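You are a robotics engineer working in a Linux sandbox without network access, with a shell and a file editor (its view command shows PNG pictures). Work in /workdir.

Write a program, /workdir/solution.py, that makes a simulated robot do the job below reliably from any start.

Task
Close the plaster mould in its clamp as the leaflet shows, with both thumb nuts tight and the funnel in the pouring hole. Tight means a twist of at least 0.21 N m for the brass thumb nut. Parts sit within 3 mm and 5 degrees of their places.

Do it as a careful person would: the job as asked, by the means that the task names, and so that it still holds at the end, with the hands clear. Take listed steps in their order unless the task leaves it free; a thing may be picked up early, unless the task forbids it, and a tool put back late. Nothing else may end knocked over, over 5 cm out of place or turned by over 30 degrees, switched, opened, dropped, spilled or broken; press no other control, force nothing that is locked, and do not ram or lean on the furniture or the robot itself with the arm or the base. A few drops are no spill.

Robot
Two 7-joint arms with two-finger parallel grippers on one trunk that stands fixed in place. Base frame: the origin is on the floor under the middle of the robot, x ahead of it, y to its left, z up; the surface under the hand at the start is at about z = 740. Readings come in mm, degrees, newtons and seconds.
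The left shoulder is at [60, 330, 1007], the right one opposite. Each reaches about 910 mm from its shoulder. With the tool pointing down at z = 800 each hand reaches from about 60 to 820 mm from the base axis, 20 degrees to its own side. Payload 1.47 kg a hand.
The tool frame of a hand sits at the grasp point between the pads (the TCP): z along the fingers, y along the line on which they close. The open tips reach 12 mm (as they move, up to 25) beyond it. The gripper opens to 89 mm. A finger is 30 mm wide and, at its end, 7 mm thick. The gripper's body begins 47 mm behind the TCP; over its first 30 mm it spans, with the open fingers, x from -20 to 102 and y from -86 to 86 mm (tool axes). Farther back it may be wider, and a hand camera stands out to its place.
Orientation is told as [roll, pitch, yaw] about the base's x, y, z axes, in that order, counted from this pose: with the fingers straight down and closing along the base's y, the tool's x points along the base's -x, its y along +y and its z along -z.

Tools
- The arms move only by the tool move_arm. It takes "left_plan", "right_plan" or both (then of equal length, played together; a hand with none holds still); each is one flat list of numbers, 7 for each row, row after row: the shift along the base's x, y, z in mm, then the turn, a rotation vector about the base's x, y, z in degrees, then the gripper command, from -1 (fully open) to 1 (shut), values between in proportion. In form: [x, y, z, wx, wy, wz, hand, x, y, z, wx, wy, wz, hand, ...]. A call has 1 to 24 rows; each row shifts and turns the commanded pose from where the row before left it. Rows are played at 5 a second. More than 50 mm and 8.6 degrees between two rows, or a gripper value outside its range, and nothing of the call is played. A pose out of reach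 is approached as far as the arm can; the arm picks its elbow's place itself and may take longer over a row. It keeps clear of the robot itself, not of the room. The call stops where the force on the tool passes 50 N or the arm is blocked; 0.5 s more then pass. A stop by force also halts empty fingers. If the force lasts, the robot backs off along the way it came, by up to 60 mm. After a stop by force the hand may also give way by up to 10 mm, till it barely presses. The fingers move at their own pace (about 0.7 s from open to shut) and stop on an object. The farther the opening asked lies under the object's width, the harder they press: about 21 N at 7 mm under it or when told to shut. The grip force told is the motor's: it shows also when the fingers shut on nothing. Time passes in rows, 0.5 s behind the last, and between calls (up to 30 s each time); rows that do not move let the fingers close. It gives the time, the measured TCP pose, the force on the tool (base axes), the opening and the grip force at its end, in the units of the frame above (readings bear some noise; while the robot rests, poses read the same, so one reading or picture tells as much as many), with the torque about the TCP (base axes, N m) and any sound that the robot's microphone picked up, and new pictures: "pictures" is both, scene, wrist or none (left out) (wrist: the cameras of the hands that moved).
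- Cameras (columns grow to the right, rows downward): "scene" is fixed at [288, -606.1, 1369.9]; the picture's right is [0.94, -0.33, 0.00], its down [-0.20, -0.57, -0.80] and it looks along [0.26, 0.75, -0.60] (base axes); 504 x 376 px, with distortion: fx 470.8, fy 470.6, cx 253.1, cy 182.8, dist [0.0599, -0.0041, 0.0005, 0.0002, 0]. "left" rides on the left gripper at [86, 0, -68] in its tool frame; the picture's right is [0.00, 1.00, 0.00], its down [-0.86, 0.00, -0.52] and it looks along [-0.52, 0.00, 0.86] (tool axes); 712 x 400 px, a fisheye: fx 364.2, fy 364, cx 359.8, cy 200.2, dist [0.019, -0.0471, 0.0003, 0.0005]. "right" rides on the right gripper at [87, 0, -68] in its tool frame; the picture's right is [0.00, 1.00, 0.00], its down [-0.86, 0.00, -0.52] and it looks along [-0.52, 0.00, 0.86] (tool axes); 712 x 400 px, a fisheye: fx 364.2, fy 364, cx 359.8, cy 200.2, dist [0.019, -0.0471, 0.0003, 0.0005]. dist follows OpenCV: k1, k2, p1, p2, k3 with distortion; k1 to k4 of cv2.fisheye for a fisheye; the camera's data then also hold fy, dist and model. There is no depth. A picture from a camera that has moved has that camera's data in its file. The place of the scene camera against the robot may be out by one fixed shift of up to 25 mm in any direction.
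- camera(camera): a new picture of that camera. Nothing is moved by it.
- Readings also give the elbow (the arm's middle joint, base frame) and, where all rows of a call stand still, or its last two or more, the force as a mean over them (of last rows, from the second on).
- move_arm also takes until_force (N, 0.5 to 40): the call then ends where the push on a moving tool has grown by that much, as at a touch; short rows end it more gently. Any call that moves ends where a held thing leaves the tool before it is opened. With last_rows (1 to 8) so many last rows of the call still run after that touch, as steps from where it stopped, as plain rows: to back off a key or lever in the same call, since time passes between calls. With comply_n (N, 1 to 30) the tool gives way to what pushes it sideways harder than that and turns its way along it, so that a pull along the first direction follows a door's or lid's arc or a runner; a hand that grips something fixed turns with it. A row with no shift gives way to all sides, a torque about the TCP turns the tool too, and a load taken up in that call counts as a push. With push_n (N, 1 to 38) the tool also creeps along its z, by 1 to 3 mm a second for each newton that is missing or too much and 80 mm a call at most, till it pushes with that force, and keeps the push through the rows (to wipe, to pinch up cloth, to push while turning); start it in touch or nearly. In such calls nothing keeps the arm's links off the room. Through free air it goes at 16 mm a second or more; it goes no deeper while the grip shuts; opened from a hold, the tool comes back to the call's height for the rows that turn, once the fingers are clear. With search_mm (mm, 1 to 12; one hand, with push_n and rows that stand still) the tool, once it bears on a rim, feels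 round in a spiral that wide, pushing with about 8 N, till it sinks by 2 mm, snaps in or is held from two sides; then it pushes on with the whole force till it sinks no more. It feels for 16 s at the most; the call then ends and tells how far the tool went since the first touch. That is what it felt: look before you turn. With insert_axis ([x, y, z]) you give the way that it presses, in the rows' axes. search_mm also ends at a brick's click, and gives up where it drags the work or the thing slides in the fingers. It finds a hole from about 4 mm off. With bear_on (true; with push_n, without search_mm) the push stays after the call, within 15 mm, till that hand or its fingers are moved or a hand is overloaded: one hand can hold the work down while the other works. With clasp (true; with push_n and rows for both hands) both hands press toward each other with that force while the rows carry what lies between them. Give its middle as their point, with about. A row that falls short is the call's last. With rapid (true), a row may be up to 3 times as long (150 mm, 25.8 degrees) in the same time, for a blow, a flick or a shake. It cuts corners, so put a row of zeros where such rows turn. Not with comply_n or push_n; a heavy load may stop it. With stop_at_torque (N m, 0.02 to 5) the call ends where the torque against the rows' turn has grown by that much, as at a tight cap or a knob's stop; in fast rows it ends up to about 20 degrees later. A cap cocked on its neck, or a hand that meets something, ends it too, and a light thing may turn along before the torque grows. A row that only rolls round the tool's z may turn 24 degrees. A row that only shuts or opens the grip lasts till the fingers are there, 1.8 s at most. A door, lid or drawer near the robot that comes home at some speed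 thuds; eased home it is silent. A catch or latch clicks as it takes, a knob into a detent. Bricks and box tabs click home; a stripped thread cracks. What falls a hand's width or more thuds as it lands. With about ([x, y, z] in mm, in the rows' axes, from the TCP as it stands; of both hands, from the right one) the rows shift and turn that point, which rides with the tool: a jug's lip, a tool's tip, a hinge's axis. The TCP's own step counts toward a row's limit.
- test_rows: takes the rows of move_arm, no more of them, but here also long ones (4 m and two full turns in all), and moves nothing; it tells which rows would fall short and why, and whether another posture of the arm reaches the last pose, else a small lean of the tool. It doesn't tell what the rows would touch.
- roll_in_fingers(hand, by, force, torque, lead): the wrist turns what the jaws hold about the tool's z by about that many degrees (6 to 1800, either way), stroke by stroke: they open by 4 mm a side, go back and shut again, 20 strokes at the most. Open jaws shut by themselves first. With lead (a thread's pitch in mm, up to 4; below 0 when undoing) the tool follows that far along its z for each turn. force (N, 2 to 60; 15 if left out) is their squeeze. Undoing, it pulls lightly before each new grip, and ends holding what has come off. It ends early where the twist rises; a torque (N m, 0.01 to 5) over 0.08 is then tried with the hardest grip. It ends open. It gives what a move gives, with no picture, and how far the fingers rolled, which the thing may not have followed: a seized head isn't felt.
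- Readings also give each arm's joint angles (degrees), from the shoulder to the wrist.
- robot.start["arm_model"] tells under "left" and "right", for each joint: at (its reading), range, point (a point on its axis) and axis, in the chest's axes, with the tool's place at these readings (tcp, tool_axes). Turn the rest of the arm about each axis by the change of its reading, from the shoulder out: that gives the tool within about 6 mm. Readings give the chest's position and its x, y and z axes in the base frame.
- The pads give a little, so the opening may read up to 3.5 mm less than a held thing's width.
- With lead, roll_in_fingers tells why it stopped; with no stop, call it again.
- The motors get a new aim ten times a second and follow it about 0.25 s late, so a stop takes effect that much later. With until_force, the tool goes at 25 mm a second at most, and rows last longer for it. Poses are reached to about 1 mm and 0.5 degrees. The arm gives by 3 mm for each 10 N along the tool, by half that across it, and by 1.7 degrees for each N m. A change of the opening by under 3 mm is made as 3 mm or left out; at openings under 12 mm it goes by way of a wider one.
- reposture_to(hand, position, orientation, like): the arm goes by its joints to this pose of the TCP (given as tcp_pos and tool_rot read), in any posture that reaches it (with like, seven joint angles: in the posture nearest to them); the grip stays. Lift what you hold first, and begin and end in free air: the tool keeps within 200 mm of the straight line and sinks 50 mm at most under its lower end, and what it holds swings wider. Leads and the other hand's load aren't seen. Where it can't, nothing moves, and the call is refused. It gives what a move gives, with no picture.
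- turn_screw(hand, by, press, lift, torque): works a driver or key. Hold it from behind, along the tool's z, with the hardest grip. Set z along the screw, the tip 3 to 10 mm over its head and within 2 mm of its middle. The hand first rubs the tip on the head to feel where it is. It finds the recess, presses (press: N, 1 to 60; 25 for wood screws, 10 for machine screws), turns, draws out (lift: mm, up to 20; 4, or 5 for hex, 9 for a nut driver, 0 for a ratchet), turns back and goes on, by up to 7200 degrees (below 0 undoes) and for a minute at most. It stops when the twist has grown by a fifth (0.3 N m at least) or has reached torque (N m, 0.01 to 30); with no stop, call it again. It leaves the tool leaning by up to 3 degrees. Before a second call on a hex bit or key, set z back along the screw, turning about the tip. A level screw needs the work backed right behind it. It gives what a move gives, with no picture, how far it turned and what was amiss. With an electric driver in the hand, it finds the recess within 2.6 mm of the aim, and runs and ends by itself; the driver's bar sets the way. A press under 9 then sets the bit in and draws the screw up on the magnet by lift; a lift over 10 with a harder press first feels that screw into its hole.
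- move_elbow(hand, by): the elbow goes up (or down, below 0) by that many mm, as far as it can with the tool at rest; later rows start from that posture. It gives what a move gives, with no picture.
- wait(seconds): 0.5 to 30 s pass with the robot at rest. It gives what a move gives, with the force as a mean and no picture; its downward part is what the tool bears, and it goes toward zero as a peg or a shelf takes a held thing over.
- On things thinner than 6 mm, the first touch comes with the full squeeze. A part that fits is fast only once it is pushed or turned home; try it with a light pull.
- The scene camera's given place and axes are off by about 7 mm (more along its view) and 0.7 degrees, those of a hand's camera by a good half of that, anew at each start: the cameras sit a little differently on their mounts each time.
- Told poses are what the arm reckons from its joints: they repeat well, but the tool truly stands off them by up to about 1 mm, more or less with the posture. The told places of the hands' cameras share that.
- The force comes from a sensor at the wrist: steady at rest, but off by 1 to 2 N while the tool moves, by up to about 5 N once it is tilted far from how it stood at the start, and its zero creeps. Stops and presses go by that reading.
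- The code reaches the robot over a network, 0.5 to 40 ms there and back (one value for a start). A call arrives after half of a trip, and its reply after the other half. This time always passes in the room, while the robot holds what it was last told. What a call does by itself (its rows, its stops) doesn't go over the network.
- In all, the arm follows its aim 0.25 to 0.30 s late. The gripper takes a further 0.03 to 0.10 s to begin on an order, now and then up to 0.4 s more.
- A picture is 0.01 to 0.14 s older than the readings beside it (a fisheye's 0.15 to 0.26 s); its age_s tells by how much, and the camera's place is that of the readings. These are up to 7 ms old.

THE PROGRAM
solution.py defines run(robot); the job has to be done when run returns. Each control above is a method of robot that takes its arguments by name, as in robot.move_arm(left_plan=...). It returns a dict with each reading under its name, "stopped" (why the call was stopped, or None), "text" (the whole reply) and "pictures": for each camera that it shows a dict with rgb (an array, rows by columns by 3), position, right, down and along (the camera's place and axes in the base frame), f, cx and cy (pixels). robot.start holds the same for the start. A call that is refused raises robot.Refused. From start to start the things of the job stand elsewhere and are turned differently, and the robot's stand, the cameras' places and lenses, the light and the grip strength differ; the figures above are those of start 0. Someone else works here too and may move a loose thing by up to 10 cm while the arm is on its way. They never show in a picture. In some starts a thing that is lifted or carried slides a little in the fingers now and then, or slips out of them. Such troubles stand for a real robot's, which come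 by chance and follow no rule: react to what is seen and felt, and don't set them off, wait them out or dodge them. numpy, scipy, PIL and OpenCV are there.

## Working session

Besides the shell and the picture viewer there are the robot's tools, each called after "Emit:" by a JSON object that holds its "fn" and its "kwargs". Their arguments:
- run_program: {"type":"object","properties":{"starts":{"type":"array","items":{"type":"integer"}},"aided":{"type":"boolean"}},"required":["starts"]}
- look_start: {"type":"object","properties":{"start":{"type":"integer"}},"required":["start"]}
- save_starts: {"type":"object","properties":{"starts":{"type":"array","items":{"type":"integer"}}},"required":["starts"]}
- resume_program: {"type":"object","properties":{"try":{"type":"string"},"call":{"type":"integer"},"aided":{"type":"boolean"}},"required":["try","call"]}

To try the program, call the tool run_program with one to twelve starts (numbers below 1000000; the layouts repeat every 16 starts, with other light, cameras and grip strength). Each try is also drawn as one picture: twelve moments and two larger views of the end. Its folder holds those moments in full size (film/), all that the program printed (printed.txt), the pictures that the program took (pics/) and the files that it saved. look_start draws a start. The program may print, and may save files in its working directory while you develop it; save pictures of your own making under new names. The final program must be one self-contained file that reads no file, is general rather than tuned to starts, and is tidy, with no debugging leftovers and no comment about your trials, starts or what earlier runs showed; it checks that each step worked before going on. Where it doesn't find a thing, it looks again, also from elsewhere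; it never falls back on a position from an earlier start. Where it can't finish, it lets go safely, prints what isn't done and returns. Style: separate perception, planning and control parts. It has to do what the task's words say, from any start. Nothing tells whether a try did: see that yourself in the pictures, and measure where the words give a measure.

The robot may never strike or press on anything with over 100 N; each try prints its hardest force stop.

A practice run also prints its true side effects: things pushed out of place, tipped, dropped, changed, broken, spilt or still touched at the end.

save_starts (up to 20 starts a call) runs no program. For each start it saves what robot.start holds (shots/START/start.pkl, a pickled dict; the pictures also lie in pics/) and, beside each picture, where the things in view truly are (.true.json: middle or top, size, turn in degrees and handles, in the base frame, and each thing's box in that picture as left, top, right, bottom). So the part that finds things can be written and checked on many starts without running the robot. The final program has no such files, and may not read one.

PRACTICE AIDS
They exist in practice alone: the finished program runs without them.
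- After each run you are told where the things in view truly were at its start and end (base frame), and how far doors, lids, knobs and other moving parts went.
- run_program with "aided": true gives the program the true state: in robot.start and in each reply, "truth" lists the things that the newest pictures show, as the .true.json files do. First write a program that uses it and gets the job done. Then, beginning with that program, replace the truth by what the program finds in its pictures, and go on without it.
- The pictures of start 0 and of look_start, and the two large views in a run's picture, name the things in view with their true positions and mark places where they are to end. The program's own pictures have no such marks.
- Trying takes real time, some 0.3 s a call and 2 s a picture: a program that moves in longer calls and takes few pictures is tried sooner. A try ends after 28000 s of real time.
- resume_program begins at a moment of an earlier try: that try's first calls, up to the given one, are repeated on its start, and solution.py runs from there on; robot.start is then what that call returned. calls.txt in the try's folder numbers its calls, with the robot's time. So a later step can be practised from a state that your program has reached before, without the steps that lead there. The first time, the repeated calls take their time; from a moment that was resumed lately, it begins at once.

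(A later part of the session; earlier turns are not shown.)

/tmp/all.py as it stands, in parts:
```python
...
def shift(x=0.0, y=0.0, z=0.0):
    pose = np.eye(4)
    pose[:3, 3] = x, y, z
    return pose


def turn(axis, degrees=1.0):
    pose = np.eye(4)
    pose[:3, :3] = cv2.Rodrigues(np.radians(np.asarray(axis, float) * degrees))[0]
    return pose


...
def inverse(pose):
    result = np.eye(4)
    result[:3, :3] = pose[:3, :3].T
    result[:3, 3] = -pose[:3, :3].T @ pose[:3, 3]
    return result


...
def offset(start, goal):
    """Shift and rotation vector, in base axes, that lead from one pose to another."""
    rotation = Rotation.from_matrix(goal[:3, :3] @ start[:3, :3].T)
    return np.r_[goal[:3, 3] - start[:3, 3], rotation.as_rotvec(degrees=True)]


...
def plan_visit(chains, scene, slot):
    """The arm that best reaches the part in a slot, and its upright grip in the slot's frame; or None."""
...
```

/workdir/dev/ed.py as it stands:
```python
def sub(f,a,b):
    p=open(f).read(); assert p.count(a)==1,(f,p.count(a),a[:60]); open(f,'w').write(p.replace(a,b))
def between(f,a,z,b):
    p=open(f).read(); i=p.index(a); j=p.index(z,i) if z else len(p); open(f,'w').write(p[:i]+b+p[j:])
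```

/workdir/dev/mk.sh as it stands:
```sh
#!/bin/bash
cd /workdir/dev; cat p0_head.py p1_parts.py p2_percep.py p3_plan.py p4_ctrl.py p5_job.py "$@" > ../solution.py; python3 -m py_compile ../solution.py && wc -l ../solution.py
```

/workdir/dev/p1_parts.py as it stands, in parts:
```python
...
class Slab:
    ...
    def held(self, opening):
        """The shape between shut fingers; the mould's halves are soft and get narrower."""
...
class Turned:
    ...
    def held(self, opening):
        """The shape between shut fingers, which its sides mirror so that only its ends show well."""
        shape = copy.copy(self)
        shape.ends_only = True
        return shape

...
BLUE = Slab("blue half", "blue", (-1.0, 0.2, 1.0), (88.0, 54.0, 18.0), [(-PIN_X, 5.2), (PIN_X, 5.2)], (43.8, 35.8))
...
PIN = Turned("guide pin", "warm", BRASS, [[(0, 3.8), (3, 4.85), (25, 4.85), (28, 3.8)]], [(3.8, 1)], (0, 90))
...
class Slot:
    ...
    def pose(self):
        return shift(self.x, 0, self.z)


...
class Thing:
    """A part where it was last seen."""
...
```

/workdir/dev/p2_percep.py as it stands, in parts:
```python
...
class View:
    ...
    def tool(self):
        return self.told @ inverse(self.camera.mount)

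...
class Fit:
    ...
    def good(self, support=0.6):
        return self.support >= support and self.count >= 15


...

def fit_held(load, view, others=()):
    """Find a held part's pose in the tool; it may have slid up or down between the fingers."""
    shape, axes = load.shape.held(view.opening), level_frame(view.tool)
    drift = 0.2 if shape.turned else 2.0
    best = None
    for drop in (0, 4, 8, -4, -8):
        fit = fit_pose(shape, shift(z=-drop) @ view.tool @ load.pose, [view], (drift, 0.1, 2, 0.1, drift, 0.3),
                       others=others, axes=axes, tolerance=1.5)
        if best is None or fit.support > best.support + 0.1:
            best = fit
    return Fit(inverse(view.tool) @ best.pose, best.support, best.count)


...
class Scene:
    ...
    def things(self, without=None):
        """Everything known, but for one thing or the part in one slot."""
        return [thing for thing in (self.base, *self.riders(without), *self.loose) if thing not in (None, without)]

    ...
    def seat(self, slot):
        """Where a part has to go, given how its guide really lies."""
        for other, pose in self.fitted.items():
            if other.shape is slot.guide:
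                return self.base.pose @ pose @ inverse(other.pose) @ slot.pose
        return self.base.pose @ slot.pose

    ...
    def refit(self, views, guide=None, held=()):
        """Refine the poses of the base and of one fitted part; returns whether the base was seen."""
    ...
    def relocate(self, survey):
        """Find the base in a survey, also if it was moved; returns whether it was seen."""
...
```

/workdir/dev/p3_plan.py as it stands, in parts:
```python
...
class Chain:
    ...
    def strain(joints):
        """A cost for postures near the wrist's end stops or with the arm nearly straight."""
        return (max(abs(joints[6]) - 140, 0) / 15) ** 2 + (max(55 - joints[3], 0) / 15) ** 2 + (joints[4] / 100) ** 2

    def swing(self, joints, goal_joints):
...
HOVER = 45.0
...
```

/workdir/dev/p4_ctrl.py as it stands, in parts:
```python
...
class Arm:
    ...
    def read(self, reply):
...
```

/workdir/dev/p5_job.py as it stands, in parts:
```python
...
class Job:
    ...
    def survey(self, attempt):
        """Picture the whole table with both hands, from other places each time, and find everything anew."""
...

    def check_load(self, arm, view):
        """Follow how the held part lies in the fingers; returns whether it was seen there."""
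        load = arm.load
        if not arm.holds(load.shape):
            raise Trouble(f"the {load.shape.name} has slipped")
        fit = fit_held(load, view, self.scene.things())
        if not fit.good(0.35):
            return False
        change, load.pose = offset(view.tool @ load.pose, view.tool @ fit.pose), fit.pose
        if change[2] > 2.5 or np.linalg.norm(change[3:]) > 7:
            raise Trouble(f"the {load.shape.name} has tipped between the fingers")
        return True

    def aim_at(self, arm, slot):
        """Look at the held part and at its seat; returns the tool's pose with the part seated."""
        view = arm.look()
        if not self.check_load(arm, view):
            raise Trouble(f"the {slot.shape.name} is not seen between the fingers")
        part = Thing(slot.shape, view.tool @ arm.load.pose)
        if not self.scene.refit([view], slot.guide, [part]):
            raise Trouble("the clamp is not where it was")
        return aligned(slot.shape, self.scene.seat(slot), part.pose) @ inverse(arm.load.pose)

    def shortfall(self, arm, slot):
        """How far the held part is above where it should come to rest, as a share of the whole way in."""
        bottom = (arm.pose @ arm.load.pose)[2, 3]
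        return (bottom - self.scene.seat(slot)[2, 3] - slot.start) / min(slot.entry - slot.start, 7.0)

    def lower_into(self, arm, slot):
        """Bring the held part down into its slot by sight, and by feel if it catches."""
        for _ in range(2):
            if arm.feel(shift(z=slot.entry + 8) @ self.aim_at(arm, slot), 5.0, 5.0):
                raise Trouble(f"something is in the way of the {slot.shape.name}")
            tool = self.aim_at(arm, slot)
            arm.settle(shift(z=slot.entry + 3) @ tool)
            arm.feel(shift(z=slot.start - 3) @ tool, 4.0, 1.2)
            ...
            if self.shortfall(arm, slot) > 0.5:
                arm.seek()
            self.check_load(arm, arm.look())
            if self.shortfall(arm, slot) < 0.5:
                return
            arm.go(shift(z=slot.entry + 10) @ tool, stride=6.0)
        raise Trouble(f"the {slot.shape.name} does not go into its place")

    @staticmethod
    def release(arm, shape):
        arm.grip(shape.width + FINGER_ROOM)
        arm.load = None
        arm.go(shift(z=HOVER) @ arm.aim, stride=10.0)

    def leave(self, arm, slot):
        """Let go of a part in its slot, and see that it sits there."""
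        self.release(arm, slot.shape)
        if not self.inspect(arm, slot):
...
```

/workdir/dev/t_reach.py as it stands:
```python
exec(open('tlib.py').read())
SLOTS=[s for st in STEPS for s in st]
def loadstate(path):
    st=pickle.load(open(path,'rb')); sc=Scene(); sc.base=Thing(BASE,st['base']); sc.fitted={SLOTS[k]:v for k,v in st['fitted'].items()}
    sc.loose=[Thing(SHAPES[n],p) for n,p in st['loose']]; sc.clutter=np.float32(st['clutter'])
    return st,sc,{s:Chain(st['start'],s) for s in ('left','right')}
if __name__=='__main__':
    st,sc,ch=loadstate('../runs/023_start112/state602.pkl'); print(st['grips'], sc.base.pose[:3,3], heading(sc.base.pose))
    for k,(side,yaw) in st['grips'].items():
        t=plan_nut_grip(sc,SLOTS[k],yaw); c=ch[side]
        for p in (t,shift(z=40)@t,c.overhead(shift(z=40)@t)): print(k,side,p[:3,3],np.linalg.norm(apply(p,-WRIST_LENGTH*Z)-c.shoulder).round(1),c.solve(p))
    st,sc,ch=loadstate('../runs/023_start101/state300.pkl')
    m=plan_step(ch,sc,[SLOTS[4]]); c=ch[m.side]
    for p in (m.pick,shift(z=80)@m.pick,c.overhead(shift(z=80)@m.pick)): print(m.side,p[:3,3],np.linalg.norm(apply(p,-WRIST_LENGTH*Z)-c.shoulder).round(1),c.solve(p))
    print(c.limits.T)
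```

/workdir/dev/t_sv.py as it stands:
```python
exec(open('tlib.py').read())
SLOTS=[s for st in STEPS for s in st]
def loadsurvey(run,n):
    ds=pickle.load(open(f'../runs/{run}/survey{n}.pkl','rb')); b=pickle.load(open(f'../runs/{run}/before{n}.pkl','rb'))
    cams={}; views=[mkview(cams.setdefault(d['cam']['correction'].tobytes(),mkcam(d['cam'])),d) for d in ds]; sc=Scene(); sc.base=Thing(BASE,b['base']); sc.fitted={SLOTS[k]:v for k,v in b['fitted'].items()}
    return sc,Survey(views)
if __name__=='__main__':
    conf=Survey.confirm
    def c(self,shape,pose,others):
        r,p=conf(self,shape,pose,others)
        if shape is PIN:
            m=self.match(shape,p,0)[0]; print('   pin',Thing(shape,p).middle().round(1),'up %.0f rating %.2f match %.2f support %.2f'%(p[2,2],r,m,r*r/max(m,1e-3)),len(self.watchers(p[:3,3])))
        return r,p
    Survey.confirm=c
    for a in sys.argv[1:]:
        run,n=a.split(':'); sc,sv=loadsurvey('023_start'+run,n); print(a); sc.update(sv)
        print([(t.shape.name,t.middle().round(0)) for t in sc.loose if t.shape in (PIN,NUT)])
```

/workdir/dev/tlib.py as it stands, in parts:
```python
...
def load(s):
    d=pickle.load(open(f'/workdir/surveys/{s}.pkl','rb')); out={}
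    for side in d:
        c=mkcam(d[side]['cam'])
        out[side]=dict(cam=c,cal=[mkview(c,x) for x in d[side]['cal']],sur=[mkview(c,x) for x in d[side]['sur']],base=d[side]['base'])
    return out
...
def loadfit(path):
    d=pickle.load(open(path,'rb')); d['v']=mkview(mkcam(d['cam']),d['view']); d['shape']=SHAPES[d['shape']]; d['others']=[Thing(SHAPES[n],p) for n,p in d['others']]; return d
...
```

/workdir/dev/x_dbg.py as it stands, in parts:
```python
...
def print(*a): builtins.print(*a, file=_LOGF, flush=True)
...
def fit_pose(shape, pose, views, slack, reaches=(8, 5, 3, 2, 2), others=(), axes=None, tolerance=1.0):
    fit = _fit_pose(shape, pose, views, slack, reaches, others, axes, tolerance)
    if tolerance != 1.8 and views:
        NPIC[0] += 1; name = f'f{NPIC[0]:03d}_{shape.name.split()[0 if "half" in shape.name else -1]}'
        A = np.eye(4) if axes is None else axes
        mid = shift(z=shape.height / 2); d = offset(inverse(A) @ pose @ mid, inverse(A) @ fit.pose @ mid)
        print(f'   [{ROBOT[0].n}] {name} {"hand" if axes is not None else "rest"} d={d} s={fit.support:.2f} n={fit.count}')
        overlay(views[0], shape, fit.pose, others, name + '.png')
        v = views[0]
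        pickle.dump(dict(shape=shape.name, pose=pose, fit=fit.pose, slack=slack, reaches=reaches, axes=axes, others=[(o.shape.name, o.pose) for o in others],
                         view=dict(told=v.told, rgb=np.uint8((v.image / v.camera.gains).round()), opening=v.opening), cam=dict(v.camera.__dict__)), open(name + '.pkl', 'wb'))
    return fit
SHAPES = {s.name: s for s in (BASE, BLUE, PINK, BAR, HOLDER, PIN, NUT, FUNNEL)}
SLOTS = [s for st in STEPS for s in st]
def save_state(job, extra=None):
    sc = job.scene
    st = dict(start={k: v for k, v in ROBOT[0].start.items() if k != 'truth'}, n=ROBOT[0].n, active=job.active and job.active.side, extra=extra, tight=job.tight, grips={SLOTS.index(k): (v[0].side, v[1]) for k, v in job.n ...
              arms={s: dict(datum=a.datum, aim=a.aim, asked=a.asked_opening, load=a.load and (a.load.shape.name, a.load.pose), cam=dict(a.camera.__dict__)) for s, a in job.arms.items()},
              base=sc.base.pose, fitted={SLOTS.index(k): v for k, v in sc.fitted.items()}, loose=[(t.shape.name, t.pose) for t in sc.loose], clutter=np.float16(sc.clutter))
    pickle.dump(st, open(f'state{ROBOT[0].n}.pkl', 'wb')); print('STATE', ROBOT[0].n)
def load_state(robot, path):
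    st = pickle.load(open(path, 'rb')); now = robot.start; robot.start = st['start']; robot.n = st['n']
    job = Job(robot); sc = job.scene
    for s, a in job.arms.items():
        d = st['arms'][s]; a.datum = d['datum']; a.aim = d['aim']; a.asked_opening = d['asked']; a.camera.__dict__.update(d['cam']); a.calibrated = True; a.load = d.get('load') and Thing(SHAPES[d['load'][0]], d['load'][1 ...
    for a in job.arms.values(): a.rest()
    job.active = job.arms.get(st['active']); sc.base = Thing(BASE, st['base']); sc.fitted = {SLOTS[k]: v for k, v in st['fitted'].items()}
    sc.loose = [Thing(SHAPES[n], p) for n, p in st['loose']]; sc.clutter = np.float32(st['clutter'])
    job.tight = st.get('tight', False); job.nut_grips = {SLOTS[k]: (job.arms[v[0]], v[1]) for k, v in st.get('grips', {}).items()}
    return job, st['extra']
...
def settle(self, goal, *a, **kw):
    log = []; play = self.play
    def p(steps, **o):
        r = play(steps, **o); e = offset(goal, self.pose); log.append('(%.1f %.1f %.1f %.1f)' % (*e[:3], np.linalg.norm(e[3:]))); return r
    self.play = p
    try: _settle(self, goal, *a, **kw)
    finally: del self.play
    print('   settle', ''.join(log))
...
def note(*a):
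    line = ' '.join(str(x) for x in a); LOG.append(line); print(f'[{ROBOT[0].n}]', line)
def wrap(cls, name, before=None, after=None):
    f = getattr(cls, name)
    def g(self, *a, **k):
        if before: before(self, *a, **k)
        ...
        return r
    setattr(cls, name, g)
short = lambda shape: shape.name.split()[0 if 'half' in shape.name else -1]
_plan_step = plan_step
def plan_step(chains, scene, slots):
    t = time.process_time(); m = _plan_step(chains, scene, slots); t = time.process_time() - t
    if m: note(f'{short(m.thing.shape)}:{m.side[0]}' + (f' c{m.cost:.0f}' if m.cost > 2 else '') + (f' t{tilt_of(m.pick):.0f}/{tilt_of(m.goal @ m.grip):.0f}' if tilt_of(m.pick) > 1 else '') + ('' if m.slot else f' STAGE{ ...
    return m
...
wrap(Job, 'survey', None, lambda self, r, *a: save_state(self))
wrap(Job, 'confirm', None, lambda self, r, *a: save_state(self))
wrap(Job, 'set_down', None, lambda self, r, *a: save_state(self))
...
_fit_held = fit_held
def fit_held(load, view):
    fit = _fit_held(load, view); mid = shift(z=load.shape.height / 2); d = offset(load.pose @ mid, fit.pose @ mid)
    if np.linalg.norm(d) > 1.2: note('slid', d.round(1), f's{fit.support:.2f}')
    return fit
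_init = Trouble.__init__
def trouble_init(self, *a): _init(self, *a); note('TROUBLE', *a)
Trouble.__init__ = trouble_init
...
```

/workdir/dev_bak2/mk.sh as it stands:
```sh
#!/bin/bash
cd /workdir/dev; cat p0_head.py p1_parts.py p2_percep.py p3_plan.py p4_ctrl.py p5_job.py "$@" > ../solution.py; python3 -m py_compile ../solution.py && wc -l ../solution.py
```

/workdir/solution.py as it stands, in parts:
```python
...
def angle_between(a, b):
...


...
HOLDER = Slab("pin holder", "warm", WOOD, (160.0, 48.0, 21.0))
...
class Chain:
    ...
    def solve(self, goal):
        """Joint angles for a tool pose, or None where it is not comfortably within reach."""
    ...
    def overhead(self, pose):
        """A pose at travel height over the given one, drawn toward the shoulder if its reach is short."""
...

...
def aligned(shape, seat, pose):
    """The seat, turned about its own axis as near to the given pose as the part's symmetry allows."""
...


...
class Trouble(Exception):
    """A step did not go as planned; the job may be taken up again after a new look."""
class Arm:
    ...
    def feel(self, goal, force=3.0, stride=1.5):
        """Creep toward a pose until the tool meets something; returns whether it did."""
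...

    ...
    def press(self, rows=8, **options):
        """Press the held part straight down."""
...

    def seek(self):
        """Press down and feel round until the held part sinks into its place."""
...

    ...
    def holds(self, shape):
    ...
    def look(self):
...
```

```bash
cd /workdir/dev; cat > /tmp/a.py <<'E'
exec(open('tlib.py').read())
for run,n,ref in (('106','f038_pin','f030_pin'),('106','f042_pin','f030_pin'),('106','f034_pin','f030_pin'),('104','f042_pin','f038_pin'),('104','f038_pin','f038_pin'),('110','f027_pin','f027_pin'),('98','f021_pin','f017_pin')):
    d=loadfit(f'../runs/023_start{run}/{n}.pkl'); v=d['v']
    r=loadfit(f'../runs/023_start{run}/{ref}.pkl'); held=inverse(r['v'].tool)@r['pose']
    blue=Thing(BLUE,shift(z=-6)@v.tool@held)
    res=[]; fp=fit_pose
    def rec(*a,**k):
        f=fp(*a,**k); res.append(f); return f
    fit_pose=rec; best=fit_held(Thing(PIN,held),v,[blue]); fit_pose=fp
    print(run,n,' '.join('%.2f/%d(%.1f)'%(f.support,f.count,offset(held,inverse(v.tool)@f.pose)[2]) for f in res))
E
python3 /tmp/a.py
cat > /tmp/b.py <<'E'
__name__='x'
exec(open('t_sv.py').read())
rng=np.random.default_rng(1)
for run,n in (('112',976),('101',346),('103',299),('109',222),('98',109),('107',650)):
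    import glob
    if not glob.glob(f'../runs/023_start{run}/survey{n}.pkl'): n=sorted(int(re.findall(r'survey(\d+)',x)[0]) for x in glob.glob(f'../runs/023_start{run}/survey*.pkl'))[-1]
    sc,sv=loadsurvey('023_start'+run,n); true=sc.base.pose.copy(); out=[]
    for k in range(5):
        a=rng.uniform(0,6.3); r=rng.uniform(6,100); sc.base.pose=shift(r*np.cos(a),r*np.sin(a))@true@turn(Z,rng.uniform(-30,30)); t=time.time()
        ok=sc.relocate(sv); out.append(f'{r:.0f}:{ok}/{np.linalg.norm(offset(true,sc.base.pose)):.1f}')
    print(run,len(sc.fitted),out,'%.1fs'%(time.time()-t))
E
python3 /tmp/b.py
```

```text
106 f038_pin 0.38/9(0.4) 0.00/0(3.4) 0.00/0(8.0) 0.54/13(-5.2) 0.54/13(-5.3)
106 f042_pin 0.62/15(-0.2) 0.00/0(3.1) 0.00/0(8.0) 0.58/14(-5.1) 0.58/14(-5.2)
106 f034_pin 0.71/17(-0.0) 0.71/17(0.1) 0.00/0(8.0) 0.00/0(-4.0) 0.00/0(-8.0)
104 f042_pin 0.52/12(-0.0) 0.52/12(0.0) 0.00/0(7.9) 0.52/12(-0.1) 0.00/0(-8.8)
104 f038_pin 0.00/0(-0.1) 0.00/0(3.9) 0.00/0(7.9) 0.00/0(-1.6) 0.62/15(-8.6)
110 f027_pin 0.00/0(-0.3) 0.25/6(1.3) 0.00/0(8.0) 0.00/0(-6.5) 0.00/0(-6.8)
98 f021_pin 0.54/13(0.5) 0.54/13(0.6) 0.00/0(8.0) 0.00/0(-4.0) 0.42/10(-9.6)
112 7 ['95:True/1.1', '35:True/1.1', '44:True/1.1', '77:True/1.1', '80:True/1.1'] 0.3s
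101 4 ['19:True/0.6', '31:True/0.6', '52:True/0.6', '74:True/0.6', '21:True/0.6'] 0.3s
103 4 ['17:True/1.3', '64:True/1.3', '56:True/1.3', '66:True/1.3', '30:True/1.3'] 0.3s
109 2 ['54:True/2.7', '83:True/2.7', '24:True/2.7', '14:True/2.7', '88:True/2.7'] 0.3s
98 0 ['7:True/1.5', '85:True/1.5', '66:True/1.5', '20:True/1.5', '46:True/1.5'] 0.3s
107 2 ['69:True/2.1', '89:True/2.1', '78:True/2.1', '12:True/2.1', '41:True/2.1'] 0.3s
```

```bash
cd /workdir/dev; grep -n -B12 -A5 "seek" ../runs/023_start110/log.txt | cut -c1-140 | tail -19; grep -B6 -A3 "seek" ../runs/023_start101/log.txt | cut -c1-170;  grep -h -A3 "seek" ../runs/023_start111/log.txt ../runs/023_start105/log.txt| cut -c1-140
```

```text
216-   [538] f086_bar hand d=[ 0.04 -0.08 -0.1  -0.02 -0.01 -0.04] s=0.91 n=150
217-   [542] f087_bar hand d=[-0.15 -0.    0.4  -0.   -0.09  0.03] s=0.84 n=133
218-   [542] f088_bar hand d=[-0.23 -0.01  0.35 -0.   -0.24  0.03] s=0.89 n=133
219-   [542] f089_base rest d=[ 1.5  -0.22 -1.56  0.   -0.   -0.16] s=1.00 n=138
220-   settle (0.6 -0.2 0.5 0.3)
221-   [545] f090_bar hand d=[-0.07 -0.    0.08 -0.   -0.01  0.01] s=0.81 n=131
222-   [545] f091_bar hand d=[-0.12 -0.    0.05 -0.   -0.06  0.02] s=0.83 n=131
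223-   [545] f092_base rest d=[ 0.12  0.07  0.02  0.    0.   -0.02] s=1.00 n=137
224-   settle (0.5 -0.0 0.5 0.6)(-0.4 -0.3 -0.4 0.4)(-0.2 -0.2 -1.2 0.4)
225-   feel True [ 0.49  0.18  6.7  -0.18  0.23  0.02] [-0.5 -0.4  1.1]
226-   press [ 0.2   0.4  -0.5   0.19 -0.4  -0.1 ] [-2.1 -1.2  6.7] None
227-   press [-1.  -1.2 -1.9  0.2 -0.1  1.3] [-1.1  0.3  7.5] None
228:[551] seek [-1.  -1.2 -1.9]
229-   [559] f093_base rest d=[-0.   -0.21 -0.01  0.   -0.   -0.01] s=1.00 n=388
230-   [559] f094_bar rest d=[-0.11 -0.58 -0.8   0.47  0.99  0.82] s=0.94 n=340
231-STATE 559
232-[559] nut:r
233-   [564] f095_nut rest d=[-1.25  0.94  0.    0.    0.    0.  ] s=0.95 n=126
   [552] f118_base rest d=[0.37 0.41 0.37 0.   0.   0.05] s=0.92 n=106
   [552] f119_bar rest d=[ 0.96  1.83  0.   -0.   -0.   -0.35] s=0.74 n=114
   settle (-0.5 -0.2 -0.3 0.2)(0.5 0.1 -0.2 0.4)(-0.6 -0.9 0.0 0.2)
   feel True [ 0.15 -0.37 17.41  0.16  0.03 -0.02] [0.7 0.1 0.7]
   press [ 0.7   0.2  -0.2  -0.28 -0.24 -0.01] [ 0.7 -0.1  6.7] None
   press [ -2.8   -4.1  -15.    -0.33  -1.12   0.8 ] [0.5 0.2 1.7] stopped in row 2 (left hand): it sank and bears again, or is held from two sides; the commanded pose is
[558] seek [ -2.8  -4.1 -15. ]
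   [565] f120_base rest d=[-0.39 -0.29 -0.09  0.   -0.    0.09] s=1.00 n=52
   [565] f121_funnel rest d=[ 0.63  1.03 -0.55 -0.88  0.38 -0.  ] s=0.81 n=173
STATE 565
[248] seek [ -1.4   1.4 -10. ]
   [255] f033_base rest d=[ 0.24  0.59  0.02  0.    0.   -0.09] s=0.98 n=372
   [255] f034_pin rest d=[-0.27  0.15 -2.12  0.3  -0.69 -0.  ] s=1.00 n=77
STATE 255
--
[197] seek [-1.   0.5 -9.8]
   [204] f038_base rest d=[ 0.42  0.12 -0.29 -0.   -0.   -0.07] s=0.97 n=439
   [204] f039_pin rest d=[ 0.21 -0.76 -0.47  0.44  0.6   0.  ] s=0.99 n=81
STATE 204
```

```bash
cd /workdir/dev; python3 - <<'E'
from ed import *
F='p5_job.py'
between(F,'    def check_load(self','    @staticmethod\n    def release','''    def check_load(self, arm, view):
        """Follow how the held part lies in the fingers; returns whether it was seen there."""
        if not arm.holds(arm.load.shape):
            raise Trouble(f"the {arm.load.shape.name} has slipped")
        fit = fit_held(arm.load, view, self.scene.things())
        if fit.good(0.35):
            arm.load.pose = fit.pose
        return fit.good(0.35)

    def aim_at(self, arm, slot):
        """Look at the held part and at its seat; returns the tool's pose with the part seated."""
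        view = arm.look()
        if not self.check_load(arm, view):
            raise Trouble(f"the {slot.shape.name} is not seen between the fingers")
        part = Thing(slot.shape, view.tool @ arm.load.pose)
        if not self.scene.refit([view], slot.guide, [part]):
            raise Trouble("the clamp is not where it was")
        return aligned(slot.shape, self.scene.seat(slot), part.pose) @ inverse(arm.load.pose)

    def lower_into(self, arm, slot):
        """Bring the held part down into its slot by sight, and by feel if it catches."""
        if arm.feel(shift(z=slot.entry + 8) @ self.aim_at(arm, slot), 5.0, 5.0):
            raise Trouble(f"something is in the way of the {slot.shape.name}")
        tool = self.aim_at(arm, slot)
        home, allowance = shift(z=slot.start) @ tool, min(0.7 * (slot.entry - slot.start), 3.5)
        arm.settle(shift(z=slot.entry + 3) @ tool)
        arm.feel(shift(z=-3) @ home, 4.0, 1.2)
        arm.press()
        if offset(home, arm.pose)[2] > min(allowance, 2.5):
            arm.seek()
        miss = offset(home, arm.pose)
        if miss[2] > allowance or np.hypot(*miss[:2]) > slot.shape.width / 2:
            raise Trouble(f"the {slot.shape.name} does not go into its place")

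''')
F='p2_percep.py'
sub(F,'it may have slid up or down between','it may have slid down between')
sub(F,'for drop in (0, 4, 8, -4, -8):','for drop in (0, 4, 8):')
F='x_dbg.py'
sub(F,", grips={SLOTS.index(k): (v[0].side, v[1]) for k, v in job.nut_grips.items()}",", mishaps=sc.mishaps")
sub(F,"; job.nut_grips = {SLOTS[k]: (job.arms[v[0]], v[1]) for k, v in st.get('grips', {}).items()}","; sc.mishaps = st.get('mishaps', [])")
sub(F,"job.active = job.arms.get(st['active']);","job.active = job.arms[st['active']]\n    for a in job.arms.values(): a.parked = a is not job.active\n   ")
sub(F,"short = lambda","tilt_of = lambda tool: angle_between(tool[:3, 2], -Z)\nshort = lambda")
sub(F,"m.goal @ m.grip","m.goal.pose @ m.grip")
sub(F,"('' if m.slot else f' STAGE{m.goal[:2,3].round()} up{m.goal[2,2]:.1f}')","('' if m.goal.slot else f' STAGE{m.goal.pose[:2,3].round()} up{m.goal.pose[2,2]:.1f}')")
sub(F,"wrap(Job, 'confirm',","wrap(Job, 'leave',")
sub(F,'''def fit_held(load, view):
    fit = _fit_held(load, view); mid = shift(z=load.shape.height / 2); d = offset(load.pose @ mid, fit.pose @ mid)
''','''def fit_held(load, view, others=()):
    QUIET[0] = True; fit = _fit_held(load, view, others); QUIET[0] = False
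    record(load.shape.held(view.opening), view.tool @ load.pose, [view], Fit(view.tool @ fit.pose, fit.support, fit.count), 'held', (), others, view.tool)
    mid = shift(z=load.shape.height / 2); d = offset(load.pose @ mid, fit.pose @ mid)
''')
sub(F,'''    if tolerance != 1.8 and views:
''','''    if tolerance != 1.8 and views and not QUIET[0]: record(shape, pose, views, fit, slack, reaches, others, axes)
    return fit
def record(shape, pose, views, fit, slack, reaches, others, axes):
    if True:
''')
sub(F,'''open(name + '.pkl', 'wb'))
    return fit
''','''open(name + '.pkl', 'wb'))
''')
sub(F,"note('TROUBLE', *a)","note('!!', *a)")
E
./mk.sh x_dbg.py; python3 -m pyflakes ../solution.py 2>&1 | head; cat > /tmp/a.py <<'E'
__name__='x'
exec(open('t_reach.py').read())
import glob
for d in sorted(glob.glob('../runs/023_start*')):
    n=max(int(re.findall(r'state(\d+)',x)[0]) for x in glob.glob(d+'/state*.pkl'))
    st,sc,ch=loadstate(f'{d}/state{n}.pkl'); sc.loose=[t for t in sc.loose if t.shape is HOLDER]; out=[]; t=time.time()
    for k,slot in enumerate(SLOTS):
        sc.fitted={s:s.pose for s in SLOTS[:k+(2 if k in(1,5) else 1)]}
        p=plan_visit(ch,sc,slot); out.append('-' if p is None else p[0][0]+'%.0f'%ch[p[0]].solve(sc.base.pose@slot.pose@p[1])[6])
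        if p: assert ch[p[0]].solve(ch[p[0]].overhead(sc.base.pose@shift(z=HOVER)@slot.pose@p[1])) is not None
    print(d[17:],sc.base.pose[:2,3].round(),out,'%.1f'%(time.time()-t))
E
python3 /tmp/a.py
```

```text
1818 ../solution.py
python3.13: No module named pyflakes
101 [618. -13.] ['r89', 'r102', 'l135', 'r89', 'r89', 'r-126', 'l29', 'r-135'] 0.5
103 [575.  41.] ['l119', 'l122', 'l131', 'l119', 'l119', 'r-134', 'l128', 'l134'] 0.5
104 [504.  -5.] ['r-94', 'r-98', 'l-13', 'r-94', 'r-94', 'r-86', 'l-134', 'r-94'] 0.6
105 [595. -65.] ['r117', 'r129', 'r135', 'r117', 'r117', 'r126', 'r122', 'r-108'] 0.6
106 [577.  10.] ['l-62', 'r110', 'l-50', 'l-62', 'l-62', 'r107', 'l-8', 'l-17'] 0.5
107 [567. -85.] ['r112', 'r124', 'r130', 'r112', 'r112', 'r136', 'r133', 'r127'] 0.6
109 [627. -90.] ['r-71', 'r-89', 'r-83', 'r-71', 'r-71', 'r-107', 'r-111', 'r-116'] 0.5
110 [612. -27.] ['r119', 'r131', 'l-75', 'r119', 'r119', 'r129', 'l-138', 'r119'] 0.5
111 [477. -45.] ['r-34', 'r-36', 'r-32', 'r-34', 'r-34', 'r97', 'l133', 'r101'] 0.6
112 [614.  59.] ['l-64', 'l-46', 'l99', 'l-64', 'l-64', 'r-135', 'l21', 'l26'] 0.5
98 [458. -53.] ['r33', 'r36', 'r-134', 'r33', 'r33', 'r128', 'r135', 'r123'] 0.6
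99 [575. -60.] ['r-62', 'r-65', 'r-60', 'r-62', 'r-62', 'r-68', 'l-13', 'r-62'] 0.6
```

```bash
cd /workdir/dev; python3 - <<'E'
from ed import *
sub('p3_plan.py','''        return (max(abs(joints[6]) - 140, 0) / 15) ** 2 + (max(55 - joints[3], 0) / 15) ** 2 + (joints[4] / 100) ** 2
''','''        roll, elbow = abs(joints[6]), joints[3]
        return np.sum(np.square([max(roll - 140, 0) / 15, roll / 400, max(55 - elbow, 0) / 15, joints[4] / 100]))
''')
E
./mk.sh x_dbg.py; df -h /workdir | tail -1; du -sh ../runs
```

```text
1819 ../solution.py
/dev/vda        252G  6.7G   75G   9% /
5.0G	../runs
```

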